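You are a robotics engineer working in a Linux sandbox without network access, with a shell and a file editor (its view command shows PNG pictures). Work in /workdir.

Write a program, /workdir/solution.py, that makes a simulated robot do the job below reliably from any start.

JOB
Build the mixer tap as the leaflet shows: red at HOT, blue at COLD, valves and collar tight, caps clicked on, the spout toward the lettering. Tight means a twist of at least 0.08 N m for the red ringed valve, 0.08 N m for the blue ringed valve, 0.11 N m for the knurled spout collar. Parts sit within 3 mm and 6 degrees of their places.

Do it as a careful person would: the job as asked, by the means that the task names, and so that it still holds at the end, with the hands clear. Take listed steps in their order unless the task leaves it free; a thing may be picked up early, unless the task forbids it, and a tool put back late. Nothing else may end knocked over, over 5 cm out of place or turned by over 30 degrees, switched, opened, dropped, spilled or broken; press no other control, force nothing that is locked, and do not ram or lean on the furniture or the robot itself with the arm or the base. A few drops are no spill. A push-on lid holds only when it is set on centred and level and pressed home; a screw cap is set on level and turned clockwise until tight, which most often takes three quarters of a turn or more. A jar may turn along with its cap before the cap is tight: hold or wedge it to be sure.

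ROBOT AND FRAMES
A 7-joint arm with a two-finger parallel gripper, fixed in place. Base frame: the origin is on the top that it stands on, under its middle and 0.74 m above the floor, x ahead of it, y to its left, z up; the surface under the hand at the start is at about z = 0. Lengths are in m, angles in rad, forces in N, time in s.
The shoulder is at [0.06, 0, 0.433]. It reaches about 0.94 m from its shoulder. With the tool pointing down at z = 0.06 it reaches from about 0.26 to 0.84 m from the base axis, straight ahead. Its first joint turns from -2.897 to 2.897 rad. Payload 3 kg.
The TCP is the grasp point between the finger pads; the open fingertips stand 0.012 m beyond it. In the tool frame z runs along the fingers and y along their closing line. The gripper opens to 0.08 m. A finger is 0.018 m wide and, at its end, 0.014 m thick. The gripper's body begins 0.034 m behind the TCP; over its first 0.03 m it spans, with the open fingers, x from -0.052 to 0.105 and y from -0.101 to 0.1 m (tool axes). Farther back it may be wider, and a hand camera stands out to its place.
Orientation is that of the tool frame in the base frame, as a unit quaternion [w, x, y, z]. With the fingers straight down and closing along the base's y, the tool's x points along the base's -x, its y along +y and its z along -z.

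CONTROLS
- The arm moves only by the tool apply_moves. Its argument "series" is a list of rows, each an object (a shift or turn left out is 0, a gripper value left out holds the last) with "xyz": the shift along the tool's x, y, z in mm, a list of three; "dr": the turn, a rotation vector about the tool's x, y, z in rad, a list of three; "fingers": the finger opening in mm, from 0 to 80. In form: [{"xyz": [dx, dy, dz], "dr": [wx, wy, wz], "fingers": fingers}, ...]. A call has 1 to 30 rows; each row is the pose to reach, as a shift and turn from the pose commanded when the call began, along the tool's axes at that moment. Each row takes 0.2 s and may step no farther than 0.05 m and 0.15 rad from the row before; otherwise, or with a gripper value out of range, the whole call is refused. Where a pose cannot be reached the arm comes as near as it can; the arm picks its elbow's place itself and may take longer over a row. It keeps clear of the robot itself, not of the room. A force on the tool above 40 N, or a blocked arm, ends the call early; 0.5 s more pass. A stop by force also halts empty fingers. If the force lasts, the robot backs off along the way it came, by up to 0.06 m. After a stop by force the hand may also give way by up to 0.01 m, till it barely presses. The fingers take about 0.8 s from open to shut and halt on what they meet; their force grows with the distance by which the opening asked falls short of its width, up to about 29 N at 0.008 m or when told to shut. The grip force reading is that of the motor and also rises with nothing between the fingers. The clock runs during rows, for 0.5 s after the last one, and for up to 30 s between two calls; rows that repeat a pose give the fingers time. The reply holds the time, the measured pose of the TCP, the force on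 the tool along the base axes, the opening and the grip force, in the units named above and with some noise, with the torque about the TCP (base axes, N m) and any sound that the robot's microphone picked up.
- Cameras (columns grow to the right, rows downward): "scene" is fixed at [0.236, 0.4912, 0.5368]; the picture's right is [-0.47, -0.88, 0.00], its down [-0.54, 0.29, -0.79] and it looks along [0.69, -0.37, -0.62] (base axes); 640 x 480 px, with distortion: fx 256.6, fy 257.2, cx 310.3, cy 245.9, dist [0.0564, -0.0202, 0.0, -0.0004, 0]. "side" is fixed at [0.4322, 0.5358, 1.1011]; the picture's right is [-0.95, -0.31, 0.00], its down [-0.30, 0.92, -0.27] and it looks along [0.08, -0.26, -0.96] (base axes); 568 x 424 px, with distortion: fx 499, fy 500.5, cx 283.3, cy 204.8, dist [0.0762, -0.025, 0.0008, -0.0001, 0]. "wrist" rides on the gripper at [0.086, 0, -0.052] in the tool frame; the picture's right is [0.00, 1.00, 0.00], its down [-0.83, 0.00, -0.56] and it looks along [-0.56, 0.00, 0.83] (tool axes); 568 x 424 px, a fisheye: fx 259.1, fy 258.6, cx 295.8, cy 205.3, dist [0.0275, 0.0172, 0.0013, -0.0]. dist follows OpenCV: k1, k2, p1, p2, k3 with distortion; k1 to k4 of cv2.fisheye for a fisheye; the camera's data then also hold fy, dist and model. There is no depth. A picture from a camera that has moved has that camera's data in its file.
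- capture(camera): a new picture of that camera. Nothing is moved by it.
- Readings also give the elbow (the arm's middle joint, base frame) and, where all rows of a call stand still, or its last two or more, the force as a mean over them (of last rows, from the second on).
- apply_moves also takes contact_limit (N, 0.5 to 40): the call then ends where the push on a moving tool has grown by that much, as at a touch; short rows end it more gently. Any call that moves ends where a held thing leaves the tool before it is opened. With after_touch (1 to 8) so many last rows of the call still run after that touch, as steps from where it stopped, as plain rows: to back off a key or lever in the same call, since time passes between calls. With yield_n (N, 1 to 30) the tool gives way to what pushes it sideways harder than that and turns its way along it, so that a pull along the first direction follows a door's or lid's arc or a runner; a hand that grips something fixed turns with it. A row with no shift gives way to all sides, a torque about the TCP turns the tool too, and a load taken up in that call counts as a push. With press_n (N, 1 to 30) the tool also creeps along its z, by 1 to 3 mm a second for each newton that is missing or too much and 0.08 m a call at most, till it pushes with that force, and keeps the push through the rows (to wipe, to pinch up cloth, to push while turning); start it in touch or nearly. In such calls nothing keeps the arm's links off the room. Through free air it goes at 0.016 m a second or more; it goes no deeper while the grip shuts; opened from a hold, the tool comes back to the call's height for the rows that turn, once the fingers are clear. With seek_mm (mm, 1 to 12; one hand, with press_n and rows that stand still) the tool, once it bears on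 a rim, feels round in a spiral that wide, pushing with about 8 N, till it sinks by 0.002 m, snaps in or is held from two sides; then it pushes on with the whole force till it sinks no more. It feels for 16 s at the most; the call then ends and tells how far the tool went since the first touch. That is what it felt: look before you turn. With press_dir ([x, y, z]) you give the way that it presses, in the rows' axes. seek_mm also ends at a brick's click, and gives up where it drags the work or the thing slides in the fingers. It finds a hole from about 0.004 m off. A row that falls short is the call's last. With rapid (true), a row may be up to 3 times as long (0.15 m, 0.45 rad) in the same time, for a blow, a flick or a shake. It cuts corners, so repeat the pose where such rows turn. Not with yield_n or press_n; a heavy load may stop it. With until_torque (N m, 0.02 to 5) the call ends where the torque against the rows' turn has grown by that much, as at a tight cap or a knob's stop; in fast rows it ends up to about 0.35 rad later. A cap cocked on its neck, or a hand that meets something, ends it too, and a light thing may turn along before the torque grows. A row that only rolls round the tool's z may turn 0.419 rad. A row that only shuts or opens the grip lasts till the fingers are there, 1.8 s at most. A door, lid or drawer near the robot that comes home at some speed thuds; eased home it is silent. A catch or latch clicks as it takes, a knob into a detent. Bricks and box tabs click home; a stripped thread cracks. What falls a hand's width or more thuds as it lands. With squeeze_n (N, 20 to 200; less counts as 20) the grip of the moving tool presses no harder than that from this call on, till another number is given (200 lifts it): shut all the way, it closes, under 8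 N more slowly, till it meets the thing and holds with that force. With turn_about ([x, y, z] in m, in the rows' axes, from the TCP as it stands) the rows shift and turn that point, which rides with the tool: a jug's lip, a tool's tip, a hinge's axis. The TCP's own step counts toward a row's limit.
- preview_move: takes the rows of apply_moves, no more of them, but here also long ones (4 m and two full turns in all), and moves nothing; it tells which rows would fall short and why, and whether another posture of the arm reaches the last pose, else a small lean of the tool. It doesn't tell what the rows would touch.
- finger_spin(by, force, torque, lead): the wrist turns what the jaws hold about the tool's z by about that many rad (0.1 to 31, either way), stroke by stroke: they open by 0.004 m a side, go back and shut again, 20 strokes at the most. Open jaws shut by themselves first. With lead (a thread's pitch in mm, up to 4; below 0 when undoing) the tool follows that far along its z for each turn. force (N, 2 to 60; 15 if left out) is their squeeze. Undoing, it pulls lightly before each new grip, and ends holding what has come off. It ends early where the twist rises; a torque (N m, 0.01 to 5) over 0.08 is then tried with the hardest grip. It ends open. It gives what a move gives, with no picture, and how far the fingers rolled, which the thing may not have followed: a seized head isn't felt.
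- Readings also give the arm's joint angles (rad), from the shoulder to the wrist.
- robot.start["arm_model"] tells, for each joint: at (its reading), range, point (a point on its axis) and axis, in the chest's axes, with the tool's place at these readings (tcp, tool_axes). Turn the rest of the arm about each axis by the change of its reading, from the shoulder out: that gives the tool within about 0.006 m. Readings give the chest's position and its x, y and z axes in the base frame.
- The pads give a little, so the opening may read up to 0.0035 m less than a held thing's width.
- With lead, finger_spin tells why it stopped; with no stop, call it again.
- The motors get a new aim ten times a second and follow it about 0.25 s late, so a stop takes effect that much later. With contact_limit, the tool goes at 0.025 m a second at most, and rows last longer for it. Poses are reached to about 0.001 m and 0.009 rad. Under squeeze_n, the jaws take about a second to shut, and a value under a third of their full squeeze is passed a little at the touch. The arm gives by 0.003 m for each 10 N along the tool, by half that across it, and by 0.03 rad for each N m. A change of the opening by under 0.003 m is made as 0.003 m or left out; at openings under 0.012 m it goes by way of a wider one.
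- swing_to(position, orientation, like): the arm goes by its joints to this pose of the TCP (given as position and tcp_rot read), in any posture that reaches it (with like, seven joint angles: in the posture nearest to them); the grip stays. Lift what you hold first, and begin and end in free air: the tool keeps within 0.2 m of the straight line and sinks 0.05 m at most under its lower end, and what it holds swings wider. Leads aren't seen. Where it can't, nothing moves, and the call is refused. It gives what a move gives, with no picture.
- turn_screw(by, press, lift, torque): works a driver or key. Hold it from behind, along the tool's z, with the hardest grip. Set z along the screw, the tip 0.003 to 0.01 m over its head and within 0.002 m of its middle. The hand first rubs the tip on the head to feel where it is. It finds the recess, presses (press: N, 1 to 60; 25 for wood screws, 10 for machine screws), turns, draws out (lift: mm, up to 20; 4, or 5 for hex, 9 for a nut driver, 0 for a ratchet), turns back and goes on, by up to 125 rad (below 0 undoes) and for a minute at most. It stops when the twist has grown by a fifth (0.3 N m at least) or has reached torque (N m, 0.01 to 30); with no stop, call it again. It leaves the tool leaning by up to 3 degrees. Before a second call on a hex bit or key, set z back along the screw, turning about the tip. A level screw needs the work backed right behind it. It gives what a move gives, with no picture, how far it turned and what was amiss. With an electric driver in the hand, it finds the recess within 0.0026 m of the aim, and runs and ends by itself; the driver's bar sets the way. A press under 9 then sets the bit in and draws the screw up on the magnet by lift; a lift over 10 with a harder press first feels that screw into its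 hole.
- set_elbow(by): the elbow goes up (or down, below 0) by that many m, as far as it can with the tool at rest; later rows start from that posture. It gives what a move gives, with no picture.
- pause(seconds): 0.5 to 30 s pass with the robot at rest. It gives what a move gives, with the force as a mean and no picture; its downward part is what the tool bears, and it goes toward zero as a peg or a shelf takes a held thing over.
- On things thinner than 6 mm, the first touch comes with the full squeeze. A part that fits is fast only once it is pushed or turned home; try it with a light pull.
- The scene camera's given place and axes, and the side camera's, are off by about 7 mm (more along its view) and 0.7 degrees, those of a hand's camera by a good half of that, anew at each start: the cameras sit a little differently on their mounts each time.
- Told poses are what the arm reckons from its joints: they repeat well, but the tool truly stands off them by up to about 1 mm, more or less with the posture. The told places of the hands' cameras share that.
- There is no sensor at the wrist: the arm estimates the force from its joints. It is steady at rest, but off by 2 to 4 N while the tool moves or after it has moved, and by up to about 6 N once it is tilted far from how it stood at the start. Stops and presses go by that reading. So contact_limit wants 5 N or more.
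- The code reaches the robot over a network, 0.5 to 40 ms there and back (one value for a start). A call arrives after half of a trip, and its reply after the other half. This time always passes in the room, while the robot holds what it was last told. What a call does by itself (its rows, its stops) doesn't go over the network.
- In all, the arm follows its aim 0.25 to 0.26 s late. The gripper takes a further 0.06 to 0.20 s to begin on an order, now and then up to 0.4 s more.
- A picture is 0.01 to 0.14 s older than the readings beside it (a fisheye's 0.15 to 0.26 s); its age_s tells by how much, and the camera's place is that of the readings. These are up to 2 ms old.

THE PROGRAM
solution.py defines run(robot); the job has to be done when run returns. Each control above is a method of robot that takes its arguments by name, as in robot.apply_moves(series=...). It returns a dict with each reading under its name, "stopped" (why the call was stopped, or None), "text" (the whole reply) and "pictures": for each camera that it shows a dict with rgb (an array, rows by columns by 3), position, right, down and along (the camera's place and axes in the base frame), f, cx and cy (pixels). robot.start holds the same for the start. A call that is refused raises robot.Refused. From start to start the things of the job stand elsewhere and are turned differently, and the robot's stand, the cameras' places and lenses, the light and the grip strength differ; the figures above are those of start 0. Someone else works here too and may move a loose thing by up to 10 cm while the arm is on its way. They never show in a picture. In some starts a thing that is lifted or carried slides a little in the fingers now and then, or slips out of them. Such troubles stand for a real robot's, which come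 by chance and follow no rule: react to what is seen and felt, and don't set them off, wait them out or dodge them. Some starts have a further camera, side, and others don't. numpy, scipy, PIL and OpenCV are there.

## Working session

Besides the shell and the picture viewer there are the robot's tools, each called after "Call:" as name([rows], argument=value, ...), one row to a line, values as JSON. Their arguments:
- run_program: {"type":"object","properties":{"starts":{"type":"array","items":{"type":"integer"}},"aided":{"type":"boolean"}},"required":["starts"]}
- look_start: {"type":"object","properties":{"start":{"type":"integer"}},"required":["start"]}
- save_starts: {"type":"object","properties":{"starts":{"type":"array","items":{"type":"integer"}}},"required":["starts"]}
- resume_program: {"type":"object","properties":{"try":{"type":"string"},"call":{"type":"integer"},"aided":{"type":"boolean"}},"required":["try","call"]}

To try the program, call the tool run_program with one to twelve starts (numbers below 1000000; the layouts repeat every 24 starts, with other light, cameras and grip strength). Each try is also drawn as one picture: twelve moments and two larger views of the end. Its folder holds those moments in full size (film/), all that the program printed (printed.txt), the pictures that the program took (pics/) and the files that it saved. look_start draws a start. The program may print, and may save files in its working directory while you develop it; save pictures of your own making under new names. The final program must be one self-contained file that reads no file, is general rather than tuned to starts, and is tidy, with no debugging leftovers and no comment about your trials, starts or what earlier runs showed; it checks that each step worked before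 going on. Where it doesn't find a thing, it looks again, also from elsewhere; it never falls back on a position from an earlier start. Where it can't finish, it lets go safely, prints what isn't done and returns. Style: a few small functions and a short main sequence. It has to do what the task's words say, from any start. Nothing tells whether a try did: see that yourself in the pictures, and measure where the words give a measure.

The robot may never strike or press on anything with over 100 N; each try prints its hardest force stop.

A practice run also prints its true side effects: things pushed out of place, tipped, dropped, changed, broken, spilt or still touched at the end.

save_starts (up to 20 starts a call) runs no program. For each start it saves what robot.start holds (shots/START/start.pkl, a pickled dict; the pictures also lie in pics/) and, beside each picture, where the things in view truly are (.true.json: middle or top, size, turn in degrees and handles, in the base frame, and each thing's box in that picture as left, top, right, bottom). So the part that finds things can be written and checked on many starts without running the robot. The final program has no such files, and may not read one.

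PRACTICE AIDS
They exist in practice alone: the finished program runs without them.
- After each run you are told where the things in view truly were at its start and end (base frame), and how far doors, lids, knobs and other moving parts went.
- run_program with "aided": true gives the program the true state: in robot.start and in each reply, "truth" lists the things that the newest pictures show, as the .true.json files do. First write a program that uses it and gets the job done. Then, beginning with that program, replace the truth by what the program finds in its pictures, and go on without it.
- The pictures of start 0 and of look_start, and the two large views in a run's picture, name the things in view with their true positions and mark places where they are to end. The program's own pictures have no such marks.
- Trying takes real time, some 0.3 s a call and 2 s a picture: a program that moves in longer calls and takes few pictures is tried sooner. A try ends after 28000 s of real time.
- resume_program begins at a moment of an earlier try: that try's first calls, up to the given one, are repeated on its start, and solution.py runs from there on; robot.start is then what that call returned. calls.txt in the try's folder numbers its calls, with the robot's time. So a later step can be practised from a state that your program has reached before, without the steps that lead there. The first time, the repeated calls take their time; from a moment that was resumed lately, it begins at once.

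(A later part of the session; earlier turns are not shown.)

```bash
cd /workdir && cat src/e_see.py src/e_eyes.py
```

```text
# ---------------------------------------------------------------- finding the tap and the leaflet

def tap_lines(picture, tap):
    """The marks of those edges of the tap that a picture should show."""
    return FIXTURE_LINES[picture.shows(apply(tap, FIXTURE_LINES[:, 0]), moved(tap, FIXTURE))]


def shift_tap(picture, tap, reach):
    """How well the tap fits one picture near a guess, and its pose there."""
    marks = tap_lines(picture, tap)
    if len(marks) < 80:
        return 0.0, tap
    shifts = np.vstack([level_shifts(reach, 2) + height * UP for height in np.arange(-12, 13, 4)])
    tap = pose(shifts[picture.edge_match(apply(tap, marks), shifts, 2).argmax()]) @ tap
    tap = refine([picture], tap_lines, tap, tap, [6, 6, 6, 0.01, 0.01, 0.04], (5, 3, 2))
    marks = tap_lines(picture, tap)
    return picture.edge_match(apply(tap, marks), np.zeros((1, 3)))[0] / max(len(marks), 80), tap


def spot_tap(picture):
    """The tap's pose from the red and the blue dot on its plate, or None."""
    dots = [picture.hit(picture.blobs(picture.paint[..., paint] > 0.5, 60, 900), PLATE_TOP) for paint in (RED, BLUE)]
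    guesses = [pose((red + blue) / 2, azimuth(blue - red) * UP) @ pose(-DOTS.mean(0))
               for red, blue in itertools.product(*dots) if abs(norm(blue - red) - norm(DOTS[1] - DOTS[0])) < 15]
    score, tap = likeliest([shift_tap(picture, guess, 6) for guess in guesses], default=(0, None))
    return pose(tap[:3, 3] * [1, 1, 0], azimuth(tap[:, 0]) * UP) if score > 0.4 else None


def calibrate(pictures, tap):
    """The tap's pose and the camera's true seat on the hand, from pictures taken from several sides."""
    def solved(change):
        return tap @ pose((*change[:2], 0), change[2] * UP), pose(change[3:6], change[6:])

    def misses(change):
        place, mount = solved(change)
        return np.concatenate([view(place, picture.told @ mount) for picture, view in views])

    fits = [(picture, *shift_tap(picture, tap, 22)) for picture in pictures]
    views = [(picture, edge_misses(picture, tap_lines(picture, own), own, 1.5))
             for picture, score, own in fits if score > 0.4]
    if len(views) < 3:
        raise Trouble("the tap does not show clearly")
    values, spreads = np.zeros(9), np.array([20, 20, 0.05, 6, 6, 8, 0.01, 0.01, 0.01])
    for scale in (20, 5, 1.5, 0.5):
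        values = adjust(misses, spreads, values, scale)
    return solved(values * spreads)


def spot_leaflet(pictures, tap):
    """The leaflet's pose, or None: it is pale along its foot, with the green table before and beside it."""
    def greenness(points):
        points = points + shifts[:, None]
        return np.max([sample(table, view.project(points)) for table, view in zip(tables, pictures)], axis=0).mean(1)

    def lines(picture, place):
        return edges[picture.shows(apply(place, edges[:, 0]), moved(tap, FIXTURE))]

    xs, depths = np.linspace(-200, 200, 21), np.linspace(5, 50, 5)
    pale = apply(LEAFLET_LEAN, np.vstack([grid(xs, [0], [6]), grid([-204, 204], [0], depths)]))
    green = np.vstack([grid(xs, [-6], [0]), grid([-218, 218], depths - 5, [0])])
    edges = apply(LEAFLET_LEAN, np.vstack([stroke((-210, 0, 0), (210, 0, 0), 6)]
                                          + [stroke((x, 0, 0), (x, 0, 120), 6) for x in (-210, 210)]))
    shifts = grid(np.arange(-420, 221, 6), np.arange(165, 310, 5), [0]) @ tap[:3, :3].T
    tables = [picture.paint[..., GREEN] * picture.bare(moved(tap, FIXTURE)) for picture in pictures]
    options = []
    for place in tap @ spin(np.arange(-0.4, 0.41, 0.04)):
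        scores = (1 - greenness(apply(place, pale))) * greenness(apply(place, green))
        options.append((scores.max(), pose(shifts[scores.argmax()]) @ place))
    score, place = likeliest(options)
    return refine(pictures, lines, place, place, [8, 8, 0, 0, 0, 0.03], (6, 4, 2)) if score > 0.4 else None


# ---------------------------------------------------------------- finding the parts

SURE, LIKELY = 0.42, 0.25         # scores of a match


def rests(kind, upset):
    """The poses in which a part may rest on a level top, each with a point on its axis that it may be noticed by."""
    if kind in VALVES:
        flat, propped = (pointing((0, 0, 10.5), (np.cos(up), 0, np.sin(up)), UP) for up in (0, 0.6))
        lying = (flat, 36), (propped, 36), (flat, 3)
        return [(pose(), 36)] + [(turn @ rest, height) for rest, height in lying for turn in spins(24)]
    return [(turn @ kind.resting(tilt), kind.height / 2 if tilt else kind.height - 4)
            for tilt in kind.tilts if kind in upset or not tilt
            for turn in spins(24)[:24 if tilt == 90 else 6 if kind is HANDLE else 1]]


def polish(pictures, thing, solid):
    """The thing's pose fitted to the edges in some pictures, with its score there."""
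    kind = thing.kind
    pictures = [picture for picture in pictures if picture.shows(thing.points[::5]).mean() > 0.4]
    if not pictures:
        return Thing(kind, thing.pose)
    if kind is SPOUT and thing.upright:
        places = thing.pose @ spin(np.arange(-0.3, 0.31, 0.02))
        pivot = place = hunt(pictures, kind, places, solid, level_shifts(2, 1)).pose
        spreads = [1, 1, 1, 0.015, 0.03, 0.03]
    else:
        place = hunt(pictures, kind, [thing.pose], solid, level_shifts(4, 1.5)).pose
        propped = kind in VALVES and thing.lies and abs(place[2, 2]) > 0.1
        pivot = pointing(Thing(kind, place).middle, UP, place[:3, 2 if thing.lies else 0])
        spreads = [3, 3, 3 * propped, 0, 0.2 * propped, 0.15 * (thing.lies or kind.symmetry < 24)]
    place = refine(pictures, lambda picture, at: visible_lines(picture, kind, at, solid), place, pivot, spreads)
    return Thing(kind, place, score=match(pictures, kind, place, solid)[0],
                 marks=max(len(visible_lines(picture, kind, place, solid)) for picture in pictures))


def identify(pictures, picture, spot, level, kinds, upset, solid, reach=8):
    """The parts that may explain what one of some pictures shows at a spot, if they rest at some level."""
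    options, pixel = [], picture.project(spot)
    for kind in kinds:
        for rest, height in rests(kind, upset):
            point = apply(rest, height * UP[None])[0]
            place = pose(picture.hit(pixel, point[2] + level) - point) @ rest
            in_sight = picture.shows(apply(place, height * UP[None]), solid)[0]
            if in_sight and distance(solid, apply(place, kind.points)).min() > 1 - reach:
                options.append(hunt([picture], kind, [place], solid, level_shifts(reach, 2)))
    options = sorted(options, key=lambda thing: -thing.score)[:6 if set(kinds) & upset else 3]
    return [polish(pictures, thing, solid) for thing in options if thing.score > 0.15]


def recognise(pictures, thing, upset, solid):
    """What some close pictures show in the place of a thing: the thing itself, or one that it was mistaken for."""
    options = [polish(pictures, thing, solid)]
    if thing.kind not in VALVES:
        kinds = [kind for alike in PAINTED.values() if thing.kind in alike for kind in alike if kind not in VALVES]
        others = identify(pictures, pictures[-1], options[0].middle, thing.points[:, 2].min(), kinds, upset, solid)
        options += [other for other in others if other.score > SURE and other.merit > options[0].merit + 0.015]
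    return max(options, key=lambda option: option.merit)


def patches(pictures, paint, solid):
    """The spots at which some pictures show a part's worth of a paint, with those pictures, the best seen first."""
    found = []
    for picture in pictures:
        if paint == PLAIN:
            pixels = picture.blobs(blur((1 - picture.paint[..., GREEN]) * picture.bare(solid), 1.5) > 0.5, 200, 3000)
        else:
            pixels = picture.blobs(picture.paint[..., paint] > 0.5, 20, 900)
        found += [(spot, picture) for spot in picture.hit(pixels, 12)
                  if norm(spot - picture.eye) < 1.7 * picture.eye[2]]
    return sorted(found, key=lambda patch: norm((patch[0] - patch[1].eye) * [2, 2, 1]))


def overlap(one, other):
    axis = np.outer(np.linspace(0.1, 0.9, 7) * one.kind.height, UP)
    return distance(other.solid, apply(one.pose, axis)).min() < 1


def sort_out(pictures, world):
    """The parts that some pictures show besides the known ones, the surest first."""
    solid = world.solid()
    options = [Thing(kind, place, score=match(pictures, kind, place, solid)[0])
               for kind in VALVES for place in world.tap @ pose(RACK_HOLES)]
    for paint, kinds in PAINTED.items():
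        tried = []
        for spot, picture in patches(pictures, paint, solid):
            sure = sum((thing.solid for thing in options if thing.score > SURE), [])
            explained = hidden(sure, spot[None] - 8 * UP, picture.eye)[0]
            if not explained and sum(norm(spot - old) < 10 for old in tried) < 2:
                found = identify(pictures, picture, spot, 0, kinds, world.upset, solid)
                options += found
                tried += [spot] * bool(found)
    things = []
    for thing in sorted(options, key=lambda thing: -thing.merit):
        if thing.score > LIKELY and not any(overlap(thing, other) for other in things + world.things):
            things.append(thing)
    return things


def search_tops(pictures, world, kind):
    """A list with the part of a kind that lies on the tap's plate, body or rack, if there is one."""
    solid, options = world.solid(), []
    tops = [grid(np.arange(-140, 141, 35), (-47, 47), [PLATE_TOP]), grid((-140, 140), [0], [PLATE_TOP]),
            grid((-45, 45), [0], [50]), grid(np.arange(-50, 171, 36), [135], [RACK_TOP])]
    for top in apply(world.tap, np.vstack(tops)):
        views = [picture for picture in pictures if picture.shows(top[None] + 10 * UP, solid)[0]]
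        if views:
            picture = min(views, key=lambda view: norm(view.eye - top))
            options += identify(pictures, picture, top + 10 * UP, top[2], [kind], world.upset, solid, reach=24)
    options = [thing for thing in options if thing.score > SURE and distance(solid, thing.points).min() > -3]
    return sorted(options, key=lambda thing: -thing.merit)[:1]


def green_map(pictures, spots, solid):
    """How green some pictures show each of a grid of spots; near pictures count most."""
    flat = spots.reshape(-1, 3)
    weights = [picture.shows(flat, solid) * (200 / norm(flat - picture.eye, axis=1)) ** 4 for picture in pictures]
    greens = [sample(picture.paint[..., GREEN], picture.project(spots)).ravel() for picture in pictures]
    green = (np.multiply(weights, greens).sum(0) + 1e-4) / (np.sum(weights, axis=0) + 3e-4)
    return green.reshape(spots.shape[:2]).astype(np.float32)


def fallen_spouts(pictures, world):
    """The likeliest readings of the spout lying flat, where it is not green along its middle but green beside it."""
    def greenness(points):
        return np.mean([np.roll(green, -cell, (0, 1)) for cell in np.round(points[:, :2] / 4).astype(int)], axis=0)

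    xs, ys = np.arange(-800, 800, 4), np.arange(-700, 600, 4)
    spots = grid(xs, ys, [0])
    green = green_map(pictures, apply(world.tap, spots + 15 * UP).reshape(len(xs), -1, 3), world.solid())
    marks = np.vstack([stroke(a, b, 20) for a, b in zip(SPOUT_PATH, SPOUT_PATH[1:])])
    across = np.cross(marks[:, 1] - marks[:, 0], (0, 1, 0))
    across *= 24 / norm(across, axis=1, keepdims=True)
    options = []
    for turn, side in itertools.product(spins(60), (-1, 1)):
        rest = turn @ pose(14 * UP, (0, np.radians(91), 0)) @ spin(side * np.pi / 2)
        left, middle, right = (greenness(apply(rest, marks[:, 0] + offset * across)) for offset in (-1, 0, 1))
        scores = left * right * (1 - middle) ** 2
        place = world.tap @ pose(spots[scores.argmax()]) @ rest
        if scores.max() > 0.1 and distance(world.solid(), apply(place, marks[:, 0])).min() > 0:
            options.append(Thing(SPOUT, place, score=scores.max()))
    return sorted(options, key=lambda spout: -spout.score)[:3]


def spot_spout(pictures, world):
    """The spout as some pictures may show it: standing in the rack or the tap, or lying on the table."""
    solid = world.solid()
    standing = [hunt(pictures, SPOUT, world.tap @ pose(hole) @ spins(48) @ SPOUT_SAG, solid, level_shifts(3, 3), 3)
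                for hole in (SPOUT_HOLE, SPOUT_SEAT)]
    lying = [polish(pictures, spout, solid) for spout in fallen_spouts(pictures, world)]
    options = [polish(pictures, spout, solid) for spout in standing] + sorted(lying, key=lambda spout: spout.score)[-1:]
    print("DBG spouts", [round(spout.score, 2) for spout in options])
    return sorted((spout for spout in options if spout.score > SURE - 0.04), key=lambda spout: -spout.score)


def spot_flange(picture, tool, grasp):
    """How clearly the held spout's flange stands out before a plain ground, and the grasp that it then hangs by."""
    def lines(view, at):
        marks = visible_lines(view, SPOUT, at, [])
        return marks[marks[:, 0, 2] < 43]

    rim, place = spins(48)[:, :3, 0], tool @ inv(grasp)
    rim = rim[picture.shows(apply(place, 14 * rim + 31 * UP), moved(place, SPOUT.solid))]
    if not len(rim):
        return 0.0, grasp
    turns = grid(np.arange(-0.04, 0.041, 0.002), np.arange(-0.15, 0.151, 0.002), [0])
    places = tool @ pose(turn=turns) @ inv(grasp)
    bands = np.log([sample(picture.tone, picture.project(apply(places, radius * rim + 31 * UP))) + 15
                    for radius in (12.5, 14.5, 16.5, 18.5)])
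    inside, _, outside, beyond = np.minimum(norm(bands - bands[1], axis=-1), 0.3).mean(-1)
    scores = inside - outside - beyond / 2 - 0.1 * norm(turns, axis=1)
    place = refine([picture], lines, places[scores.argmax()], tool, [0, 0, 0, 0.01, 0.01, 0], (1.5, 1.5))
    return scores.max() / 0.3, inv(place) @ tool


def spot_held(picture, kind, tool, grasp, solid):
    """How well a held part matches near the grasp last known, and the grasp by which it then sits in the fingers."""
    shifts = grid(np.arange(-9, 9.1, 0.75), (-1, 0, 1), np.arange(-9, 12.1, 0.75)) @ tool[:3, :3].T
    options, painted = [], kind in VALVES + CAPS
    for tilt in np.arange(-4, 5) * (0.02 if kind is SPOUT else 0.08):
        place = tool @ pose(turn=(0, tilt, 0)) @ inv(grasp)
        scores = match([picture], kind, place, solid, shifts, painted=painted)
        scores -= 0.03 * np.log1p(norm(shifts, axis=1)) + 0.15 * np.sqrt(abs(tilt))
        options.append((scores.max(), pose(shifts[scores.argmax()]) @ place))
    place = refine([picture], lambda view, at: visible_lines(view, kind, at, solid), likeliest(options)[1], tool,
                   [1, 1, 1, 0.01, 0.015, 0.01])
    return match([picture], kind, place, solid, painted=painted)[0], inv(place) @ tool


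class Eyes:
    """Keeps what is known of the room up to date, through the hand's camera."""

    AROUND = [(-270, 120), (-270, -130), (0, -190), (270, -130), (270, 120), (0, 190)]

    def __init__(self, arm, world):
        self.arm, self.world = arm, world
        self.mount, self.green = np.eye(4), table_hue(arm.robot.start["pictures"]["wrist"]["rgb"])

    def look(self):
        """A picture from where the hand is, once it is at rest."""
        self.arm.wait()
        data = self.arm.robot.capture(camera="wrist")["pictures"]["wrist"]
        if self.green is None:
            self.green = table_hue(data["rgb"])
        return Picture(data, self.mount, 0 if self.green is None else self.green, self.arm.width)

    def look_at(self, point, range_, **wishes):
        """A list with a picture of a point, or an empty one if the camera can't be brought there."""
        try:
            self.arm.travel(self.world.solid(), best_view(self.arm, self.world, point, range_, **wishes), opening=80)
        except Trouble:
            return []
        return [self.look()]

    def look_over(self, places, height, range_, attempt=0):
        """Pictures of some places in the tap's frame, from another side with each attempt."""
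        points = apply(self.world.tap, np.array([(x, y, height) for x, y in places]))
        return sum((self.look_at(point, range_, heading=2.0 * attempt or None) for point in points), [])

    def tour(self, attempt=0):
        """Pictures of the table all round the tap, farther out with each attempt."""
        spread = 1 + 0.2 * attempt
        return self.look_over([(x * spread, min(y * spread, 190)) for x, y in self.AROUND], 0, 270, attempt)

    def find_tap(self):
        """Find the tap roughly, turning the camera every way till it shows."""
        arm, world = self.arm, self.world
        above = pose(arm.tool[:3, 3] * [0.9, 0.9, 0] + 380 * UP)
        for heading in np.pi * np.array([1, 0.5, 0, 1.5, 1.25, 0.75, 0.25, 1.75]):
            world.tap = spot_tap(self.look())
            if world.tap is not None:
                return
            arm.travel(world.solid(), above @ spin(heading) @ leaning(-20), opening=80)
        raise Trouble("the tap is nowhere to be seen")

    def measure_tap(self):
        """Measure the tap's pose and the camera's true seat on the hand; the pictures taken for that."""
        world, pictures = self.world, []
        inward = azimuth(world.tap[:, 3]) + np.pi
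        for attempt in range(3):
            world.things = [Thing(SPOUT, world.tap @ pose(SPOUT_HOLE))]
            for x, heading in ((0, -1.6), (-50, -0.2), (50, 1.5), (0, 3.0)):
                point = apply(world.tap, np.array([[x, 20, 40]]))[0]
                pictures += self.look_at(point, 190, heading=inward + heading + 0.5 * attempt)
            with contextlib.suppress(Trouble):
                world.tap, self.mount = calibrate(pictures, world.tap)
                world.things[0].pose = world.tap @ pose(SPOUT_HOLE)
                for picture in pictures:
                    picture.pose = picture.told @ self.mount
                return pictures
        raise Trouble("the tap does not show clearly")

    def find_all(self):
        """Find the tap, the leaflet and the loose parts."""
        self.find_tap()
        pictures = self.measure_tap()
        for attempt in range(2):
            pictures += self.tour(attempt)
            self.world.leaflet = spot_leaflet(pictures, self.world.tap)
            if self.world.leaflet is not None:
                break
        self.update(pictures)

    def correct(self, thing, pictures):
        """Correct a loose thing by those of some pictures that show its place well, or forget it if it is gone."""
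        solid, tops = self.world.solid(thing), thing.points[thing.points[:, 2] > thing.middle[2]]
        views = [picture for picture in pictures if picture.shows(tops, solid).mean() > 0.6
                 and norm(picture.eye - thing.middle) < min(1.4 * picture.eye[2], 400)]
        if views:
            close = min(norm(picture.eye - thing.middle) for picture in views) < 230
            seen = recognise(views, thing, self.world.upset, solid) if close else polish(views, thing, solid)
            print("DBG now", thing.kind.name, thing.rank, "is", seen.kind.name, seen.rank, round(seen.score, 2)) if (seen.kind, seen.rank) != (thing.kind, thing.rank) else 0
            thing.kind, thing.pose, thing.score = seen.kind, seen.pose, seen.score
            if seen.score < LIKELY:
                print("DBG gone", thing.kind.name, np.round(thing.middle), round(seen.score, 2))
                self.world.things.remove(thing)

    def update(self, pictures):
        """Correct the loose things that some pictures show, and add new ones."""
        world = self.world
        for thing in [thing for thing in world.things if not thing.fitted and thing.kind is not SPOUT]:
            self.correct(thing, pictures)
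        for thing in sort_out(pictures, world):
            known = sum(other.kind is thing.kind for other in world.things)
            if thing.score > SURE or known < (2 if thing.kind in PAIRS else 1):
                print("DBG new", thing.kind.name, np.round(thing.middle), round(thing.score, 2))
                world.things.append(thing)

    def search(self, kind, attempt):
        """Look all over for a part of a kind: below the hand, round the tap and on it."""
        world = self.world
        world.upset.add(kind)
        self.update(self.look_at(self.arm.tool[:3, 3] * [1, 1, 0], 270) + self.tour(attempt))
        if not world.loose(kind):
            world.things += search_tops(self.look_over(grid((-100, 100), (-45, 90)), 40, 200, attempt), world, kind)

    def inspect(self, thing):
        """Look at a loose thing from close by, and from a second side if that leaves a doubt."""
        wishes = {"subject": thing, "slant": 0.0 if thing.kind in VALVES else 0.35}
        first = self.look_at(thing.middle, 150, **wishes)
        self.update(first)
        if thing in self.world.things and (thing.score < SURE + 0.1 or thing.kind in self.world.upset):
            self.update(first + self.look_at(thing.middle, 150, avoid=[view.eye for view in first], **wishes))
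        print("DBG found", thing.kind.name, round(thing.score, 2), np.round(thing.middle), thing.rank)

    def refit(self, thing):
        """Correct a thing's pose from where the hand stands; whether it is there, for all that can be seen."""
        picture, solid = self.look(), self.world.solid(thing)
        seen = polish([picture], thing, solid)
        print("DBG refit", thing.kind.name, round(seen.score, 2), np.round(seen.middle - thing.middle, 1))
        if seen.score > LIKELY:
            thing.pose, thing.score = seen.pose, seen.score
        return seen.score > LIKELY or picture.shows(thing.points, solid).mean() < 0.5

    def spout_guesses(self):
        """Where the spout may be: where it was, or else where it seems to have fallen."""
        yield from self.world.loose(SPOUT)
        for attempt in range(3):
            yield from spot_spout(self.look_over([(190, 50), (-20, 50)], 170, 250, attempt), self.world)
            yield from spot_spout(self.tour(attempt), self.world)

    def find_spout(self):
        """The spout, just seen from above and from aside."""
        world = self.world
        for spout in self.spout_guesses():
            world.forget(SPOUT)
            solid, middle = world.solid(), apply(spout.pose, np.array([[50, 0, 120]]))[0]
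            world.things.append(spout)
            above = self.look_at(middle, 220, subject=spout)
            avoid = [middle + 180 * UP + side * spout.pose[:3, 0] for side in (-124, 0, 124)]
            for _ in range(2):
                aside = self.look_at(middle, 220, subject=spout, slant=0.6, avoid=avoid)
                seen = polish(above + aside, spout, solid)
                print("DBG spout", round(seen.score, 2), [round(match([p], SPOUT, seen.pose, solid)[0], 2) for p in above + aside], np.round(seen.middle), np.round(seen.middle - spout.middle, 1))
                if min(seen.score, match(aside, SPOUT, seen.pose, solid)[0] + 0.03) > SURE:
                    spout.pose = seen.pose
                    return spout
                avoid += [view.eye for view in aside]
            world.forget(SPOUT)
        raise Trouble("the spout is nowhere to be seen")

    def spout_in_hand(self, hover):
        """Correct the spout's grasp somewhere near a hover where the bare table is behind its flange."""
        arm, solid = self.arm, self.world.solid()
        shifts = level_shifts(200, 40)
        tools = pose(shifts) @ hover
        spouts = tools @ inv(arm.grasp)
        eyes, flanges = (tools @ CAMERA)[:, :3, 3], (spouts @ lift(30))[:, :3, 3]
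        grounds = flanges + (flanges - eyes) * flanges[:, 2:] / (eyes - flanges)[:, 2:]
        costs = arm.costs(solid, tools, arm.width) + tightness(gap(solid, apply(spouts, SPOUT.points)), 20)
        costs += norm(shifts, axis=1) / 100 + (45 - distance(solid, np.linspace(flanges, grounds, 8), 45).min(0)) / 3
        for _ in range(3):
            index = costs.argmin()
            arm.travel(solid, tools[index])
            if self.in_hand(self.look()):
                break
            costs += 10 * (norm(shifts - shifts[index], axis=1) < 60)

    def in_hand(self, picture):
        """Correct the grasp for how the held part sits in the fingers; whether the picture told that."""
        arm, kind = self.arm, self.arm.held.kind
        if kind is SPOUT and abs(arm.grasp[1, 1]) > 0.7:
            score, grasp = spot_flange(picture, arm.tool, arm.grasp)
        else:
            score, grasp = spot_held(picture, kind, arm.tool, arm.grasp, self.world.solid())
        print("DBG hand", round(score, 2), np.round((inv(grasp) - inv(arm.grasp))[:3, 3], 1), np.round(np.degrees(turn_of(inv(grasp) @ arm.grasp)), 1))
        clear = score > (LIKELY if shifted(kind, inv(grasp), inv(arm.grasp)) < 3 else SURE)
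        if clear:
            arm.grasp = grasp
        return clear

    def aim(self, picture):
        """The shift by which a picture has the tap off its pose; it makes up for the arm's errors in that posture."""
        def lines(view, tap):
            solid = moved(tap @ inv(world.tap), world.solid()) + held
            marks = np.vstack([FIXTURE_LINES] + [apply(place, kind.lines(apply(inv(tap @ place), view.eye[None])[0]))
                                                 for kind, place in parts])
            return marks[view.shows(apply(tap, marks[:, 0]), solid)]

        world, arm = self.world, self.arm
        held = moved(arm.load, arm.held.kind.solid) if arm.held else []
        parts = [(thing.kind, inv(world.tap) @ thing.pose) for thing in world.things if thing.fitted]
        pivot = pose(arm.tool[:3, 3] * [1, 1, 0] + 70 * UP)
        tap = refine([picture], lines, world.tap, pivot, [1.5, 1.5, 1, 0.002, 0.002, 0.003], (4, 2, 1.5))
        print("DBG aim", np.round((tap @ inv(world.tap) @ pivot - pivot)[:3, 3], 1))
        return pose((tap @ inv(world.tap) @ pivot - pivot)[:3, 3])

    def height_of(self, thing):
        """How far a part stands above the pose that it should have on the tap (infinite if it isn't there)."""
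        pictures, solid, heights, scores = [self.look()], self.world.solid(thing), np.arange(-3, 16, 0.5), []
        for picture in pictures:
            scores.append(match([picture], thing.kind, self.aim(picture) @ thing.pose, solid, np.outer(heights, UP),
                                painted=thing.kind in VALVES + CAPS))
            score = np.mean(scores, axis=0)
            height = heights[score.argmax()] if score.max() > LIKELY else np.inf
            print("DBG height", heights[score.argmax()], round(score.max(), 2))
            if height > 1.7 and len(pictures) < 3:
                pictures += self.look_at(thing.middle, 120, subject=thing, slant=0.6,
                                         avoid=[seen.eye for seen in pictures])
        return height
```

```bash
cd /workdir && cat src/x_rec.py tmp/mc2.py tmp/st.py
```

```text
_run = run
def run(robot):
    import pickle, time, traceback, sys, io
    log=[]; calls=[]; t0=time.process_time(); n=[0]
    class Rec:
        def __init__(s): s.start=robot.start; s.Refused=robot.Refused; s.last=robot.start
        def __getattr__(s,name):
            f=getattr(robot,name)
            def g(**k):
                o=f(**k); n[0]+=1
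                if name=='capture':
                    fr=sys._getframe(1); tag=[]; E=fr.f_locals.get('self')
                    while fr and len(tag)<5: tag.append(fr.f_code.co_name); fr=fr.f_back
                    st=None
                    if hasattr(E,'world'):
                        a,w=E.arm,E.world; st=dict(tool=a.tool,width=a.width,held=a.held and a.held.kind.name,grasp=a.grasp,tap=w.tap,leaflet=w.leaflet,mount=E.mount,green=E.green,things=[(t.kind.name,t.pose,t.fitted,t.score) for t in w.things],joints=a.joints)
                    log.append(dict(last={a:s.last[a] for a in('position','tcp_rot','width','clock')},truth=o.get('truth'),cam=k['camera'],tag=tag,state=st,call=n[0]))
                    sys.stdout.write(f'[{len(log)-1}]')
                elif 'position' in o:
                    s.last=o; calls.append((n[0],name,{a:b for a,b in k.items() if a!='series'},len(k.get('series',[])),np.round(1000*np.array(o['position']),1),o['contact_force'],o['width'],o['stopped'],o.get('heard'),o['joint angles'],sys._getframe(1).f_code.co_name+'<'+sys._getframe(2).f_code.co_name+'<'+sys._getframe(3).f_code.co_name+'<'+sys._getframe(4).f_code.co_name))
                    if o.get('heard') and o['heard']!='snap' or (o['stopped'] and name=='apply_moves' and 'as much as was asked' not in o['stopped']): print('DBG event',name,'call',n[0],o['clock'],o.get('heard'),(o['stopped'] or '')[:90],np.round(1000*np.array(o['position'])))
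                return o
            return g
    out=sys.stdout; sys.stdout=buf=io.StringIO()
    try: _run(Rec())
    except Exception: traceback.print_exc(file=buf)
    try:
        o=robot.capture(camera='scene'); print('DBG end',[(t['name'].split()[-1],t['tilt'],t['yaw'],round(1000*t['foot_top_z'][0])) for t in o.get('truth') or []])
    except Exception: pass
    pickle.dump({a:b for a,b in robot.start.items() if a not in('pictures','truth')},open('start.pkl','wb')) if 'arm_model' in robot.start else None
    sys.stdout=out; open('log.txt','w').write(buf.getvalue()); pickle.dump(log,open('log.pkl','wb')); pickle.dump(calls,open('calls.pkl','wb'))
    L=[l.split(']')[-1] if l.startswith('[') else l for l in buf.getvalue().splitlines() if 'DBG' not in l]
    print('\n'.join(L[-4:])[-400:], '| cpu',round(time.process_time()-t0))
"""mc2.py a b [stages]: whole job on made-up layouts with a perfect arm and perfect eyes"""
from st import *
import io,contextlib,traceback
LAY=pickle.load(open('/workdir/tmp/layouts.pkl','rb'))
ALLP={}; RS=[]
for s in range(24):
    tap,leaf,T=LAY[s]
    for i,(n,p) in enumerate(T):
        ALLP.setdefault(i,[]).append((n,inv(tap)@p))
        if 'valve' not in n: RS.append(norm(p[:2,3]))
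class FArm(Arm):
    nxt=0
    def follow(s,goals,**o):
        s.tool=goals[-1]; j,c=s.postures(goals[-1:]); s.joints=j[0] if np.isfinite(c[0]) else s.postures(goals[-1:],s.joints)[0][0]; return {'stopped':None}
    def fingers(s,o): s.width=o if o>0 else s.nxt
    def do(s,c,**k):
        s.heard='snap'; return {'stopped':'torque asked','clock':0}
    def unwind(s,solid): print('unwind')
class FEyes:
    def __init__(s,a,w): s.arm,s.world=a,w
    def look(s): pass
    def look_at(s,p,r,**k):
        try: view_from(s.arm,s.world,p,r,**k)
        except Trouble: print('NOVIEW')
        return []
    def update(s,p): pass
    def refit(s,t): return True
    def in_hand(s,p): return True
    def spout_in_hand(s,h): Eyes.spout_in_hand(s,h)
    def aim(s,p): return s.world.tap
    def height_of(s,t): return 0
    def find_spout(s): return s.world.loose(SPOUT)[0]
    def search(s,k,a): pass
class FF(Fitter):
    def grip(s,t,r): s.arm.nxt=r.grasp.width-1.5; return Fitter.grip(s,t,r)
    def slide(s,t,r,m):
        s.approach(t,r); t.pose=m@t.pose; s.arm.line(lift(40)@m@r.tool); print('DBG slid')
def make(seed):
    rng=np.random.default_rng(seed); s=rng.integers(24)
    F=FF.__new__(FF); F.arm=FArm(types.SimpleNamespace(start=pickle.load(open(f'/workdir/shots/{s}/start.pkl','rb')))); F.world=w=World(); F.eyes=FEyes(F.arm,w); F.seated={}
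    w.tap=pose((*rng.uniform(-15,15,2),0))@LAY[s][0]
    w.leaflet=w.tap@pose((rng.uniform(-190,-15),rng.uniform(205,250),0),rng.uniform(-.1,.1)*UP)
    w.things=[Thing(SPOUT,w.tap@pose(SPOUT_HOLE))]
    for i in (6,8,0,1,2,3,4,7,9,10):
        for _ in range(300):
            n,p=ALLP[i][rng.integers(24)]; k=KIND[n]
            if k in VALVES:
                p=ALLP[rng.choice((6,8))][rng.integers(24)][1].copy()
                if abs(p[2,2])<.1:
                    p[2,3]=10.5; c=apply(p,34*UP[None])[0]*[1,1,0]
                    p=pose(c+[rng.uniform(-25,25),rng.uniform(-6,6),0],(rng.uniform(-.2,.2)+np.pi*rng.integers(2))*UP)@pose(-c)@p
            else: p=pose((*rng.uniform(-25,25,2),0))@p@spin(rng.uniform(0,6.3))
            t=Thing(k,w.tap@p); d=distance(w.solid(),t.points).min()
            if k in VALVES:
                if d>0 or t.upright and p[2,3]>10 and distance(sum((o.solid for o in w.things),[]),t.points).min()>2: break
            elif d>12 and min(RS)<norm(t.pose[:2,3])<max(RS) and distance(STAND,(t.middle*[1,1,0]+85*UP)[None])[0]>5: break
        else: return None
        t.score=.7; w.things.append(t)
    return F,s
if __name__=='__main__':
  for seed in range(int(sys.argv[1]),int(sys.argv[2])):
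    m=make(seed)
    if not m: continue
    F,s=m; buf=io.StringIO(); t0=time.time(); ok=True
    with contextlib.redirect_stdout(buf):
        try:
            for g in STAGES[:int(sys.argv[3]) if len(sys.argv)>3 else 9]: F.build(list(g))
        except Exception as e: ok=False; print('FAIL',repr(e)); (not isinstance(e,Trouble)) and print(traceback.format_exc())
    L=buf.getvalue(); worst=max([float(x) for x in re.findall(r'cost ([\d.]+)',L)]+[0])
    print(seed,s,'ok' if ok else 'FAIL '+L.split('DBG ==')[-1].splitlines()[0]+L.split('FAIL')[-1].strip(),round(time.time()-t0),'grips',L.count('DBG grip'),'slides',L.count('DBG slid\n'),'worst',worst,'noview',L.count('NOVIEW'),set(re.findall('Trying again: (.*)',L)) or '',flush=True)
from vt import *
import vt, glob, re
vt.load_src('e_see','e_eyes','f_job'); from vt import *
KIND={k.name:k for k in NAMES.values()}
def pose_of(t):
    p=np.array(t['centre'])*1000; a=np.radians(t['yaw']); k=NAMES.get(t['name'])
    if k is SPOUT: return pose([*p[:2],t['foot_top_z'][0]*1000+1],(a-np.pi/2)*UP)@pose((-56,0,0))
    if t['tilt']>30:
        u=np.radians(t['tilt']); d=np.array([np.sin(a)*np.sin(u),-np.cos(a)*np.sin(u),np.cos(u)]); return pointing(p-k.height/2*d,d,UP)
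    return pose([*p[:2],t['foot_top_z'][0]*1000],a*UP)
class Run:
    def __init__(s,name):
        s.dir=sorted(glob.glob(f'/workdir/runs/*{name}'))[-1]; s.start=int(s.dir.split('start')[-1])
        s.log=pickle.load(open(s.dir+'/log.pkl','rb'))
        f=[x for x in sorted(glob.glob(s.dir+'/pics/*wrist.png'),key=lambda x:int(x.split('/')[-1].split('_')[0])) if not x.split('/')[-1].startswith('000')]
        s.files=f[-len(s.log):] if len(f)>=len(s.log) else f+[None]*(len(s.log)-len(f))
    def pic(s,k):
        st=s.log[k]['state']; return Picture(vis.load(s.files[k]),st['mount'],st['green'],st['width'])
    def fitter(s,k):
        st=s.log[k]['state']
        start=pickle.load(open(s.dir+'/start.pkl','rb')) if glob.glob(s.dir+'/start.pkl') else pickle.load(open(f'/workdir/shots/{s.start%24}/start.pkl','rb'))
        F=Fitter.__new__(Fitter); F.robot=types.SimpleNamespace(start=start); F.arm=a=Arm(F.robot); F.world=w=World()
        F.eyes=E=Eyes.__new__(Eyes); E.arm,E.world,E.mount,E.green=a,w,st['mount'],st['green']
        w.tap,w.leaflet=st['tap'],st['leaflet']; w.things=[Thing(KIND[n],p,f,sc) for n,p,f,sc in st['things']]
        a.tool,a.joints,a.width,a.grasp=st['tool'],st['joints'],st['width'],st['grasp']
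        if st['held']: a.held=Thing(KIND[st['held']],a.load); a.held_width=a.width
        return F
    def truth(s,k): return {t['name']:t for t in s.log[k]['truth'] or []}
def desc(r):
    return 'inf' if not r.grasp else f"{r.cost:.1f}(w{r.grasp.width:.0f} o{r.opening:.0f} t{np.degrees(np.arccos(min(1,-r.tool[2,2]))):.0f})"
STEP={str(s):s for g in STAGES for s in g}
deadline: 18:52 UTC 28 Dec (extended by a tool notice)
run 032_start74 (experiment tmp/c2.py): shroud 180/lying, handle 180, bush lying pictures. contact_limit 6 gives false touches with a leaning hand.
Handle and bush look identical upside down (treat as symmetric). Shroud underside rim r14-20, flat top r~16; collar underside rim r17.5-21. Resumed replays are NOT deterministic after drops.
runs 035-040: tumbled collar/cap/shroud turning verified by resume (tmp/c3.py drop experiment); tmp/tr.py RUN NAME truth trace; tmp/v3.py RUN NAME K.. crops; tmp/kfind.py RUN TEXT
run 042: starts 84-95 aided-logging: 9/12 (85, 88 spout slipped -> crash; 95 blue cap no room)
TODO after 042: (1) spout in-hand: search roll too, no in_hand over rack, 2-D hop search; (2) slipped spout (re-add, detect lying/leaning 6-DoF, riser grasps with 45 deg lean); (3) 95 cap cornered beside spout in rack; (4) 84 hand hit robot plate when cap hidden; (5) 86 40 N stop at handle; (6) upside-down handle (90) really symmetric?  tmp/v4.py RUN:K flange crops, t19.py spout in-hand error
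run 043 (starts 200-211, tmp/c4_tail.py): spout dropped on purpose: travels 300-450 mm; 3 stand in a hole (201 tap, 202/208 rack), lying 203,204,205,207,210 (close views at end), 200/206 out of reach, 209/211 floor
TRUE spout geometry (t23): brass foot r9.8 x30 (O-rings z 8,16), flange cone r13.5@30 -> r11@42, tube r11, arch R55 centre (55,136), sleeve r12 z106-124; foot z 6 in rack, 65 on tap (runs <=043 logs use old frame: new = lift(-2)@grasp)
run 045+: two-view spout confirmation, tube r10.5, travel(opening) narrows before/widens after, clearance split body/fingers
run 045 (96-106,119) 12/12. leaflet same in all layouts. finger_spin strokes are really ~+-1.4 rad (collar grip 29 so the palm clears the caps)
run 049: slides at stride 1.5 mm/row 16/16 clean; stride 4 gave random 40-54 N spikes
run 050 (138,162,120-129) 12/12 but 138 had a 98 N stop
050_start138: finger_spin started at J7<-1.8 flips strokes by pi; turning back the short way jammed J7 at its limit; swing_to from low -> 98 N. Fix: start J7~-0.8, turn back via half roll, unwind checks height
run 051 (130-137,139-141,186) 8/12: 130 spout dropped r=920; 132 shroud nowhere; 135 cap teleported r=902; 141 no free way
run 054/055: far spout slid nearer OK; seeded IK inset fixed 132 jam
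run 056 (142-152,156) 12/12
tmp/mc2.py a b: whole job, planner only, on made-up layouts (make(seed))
```

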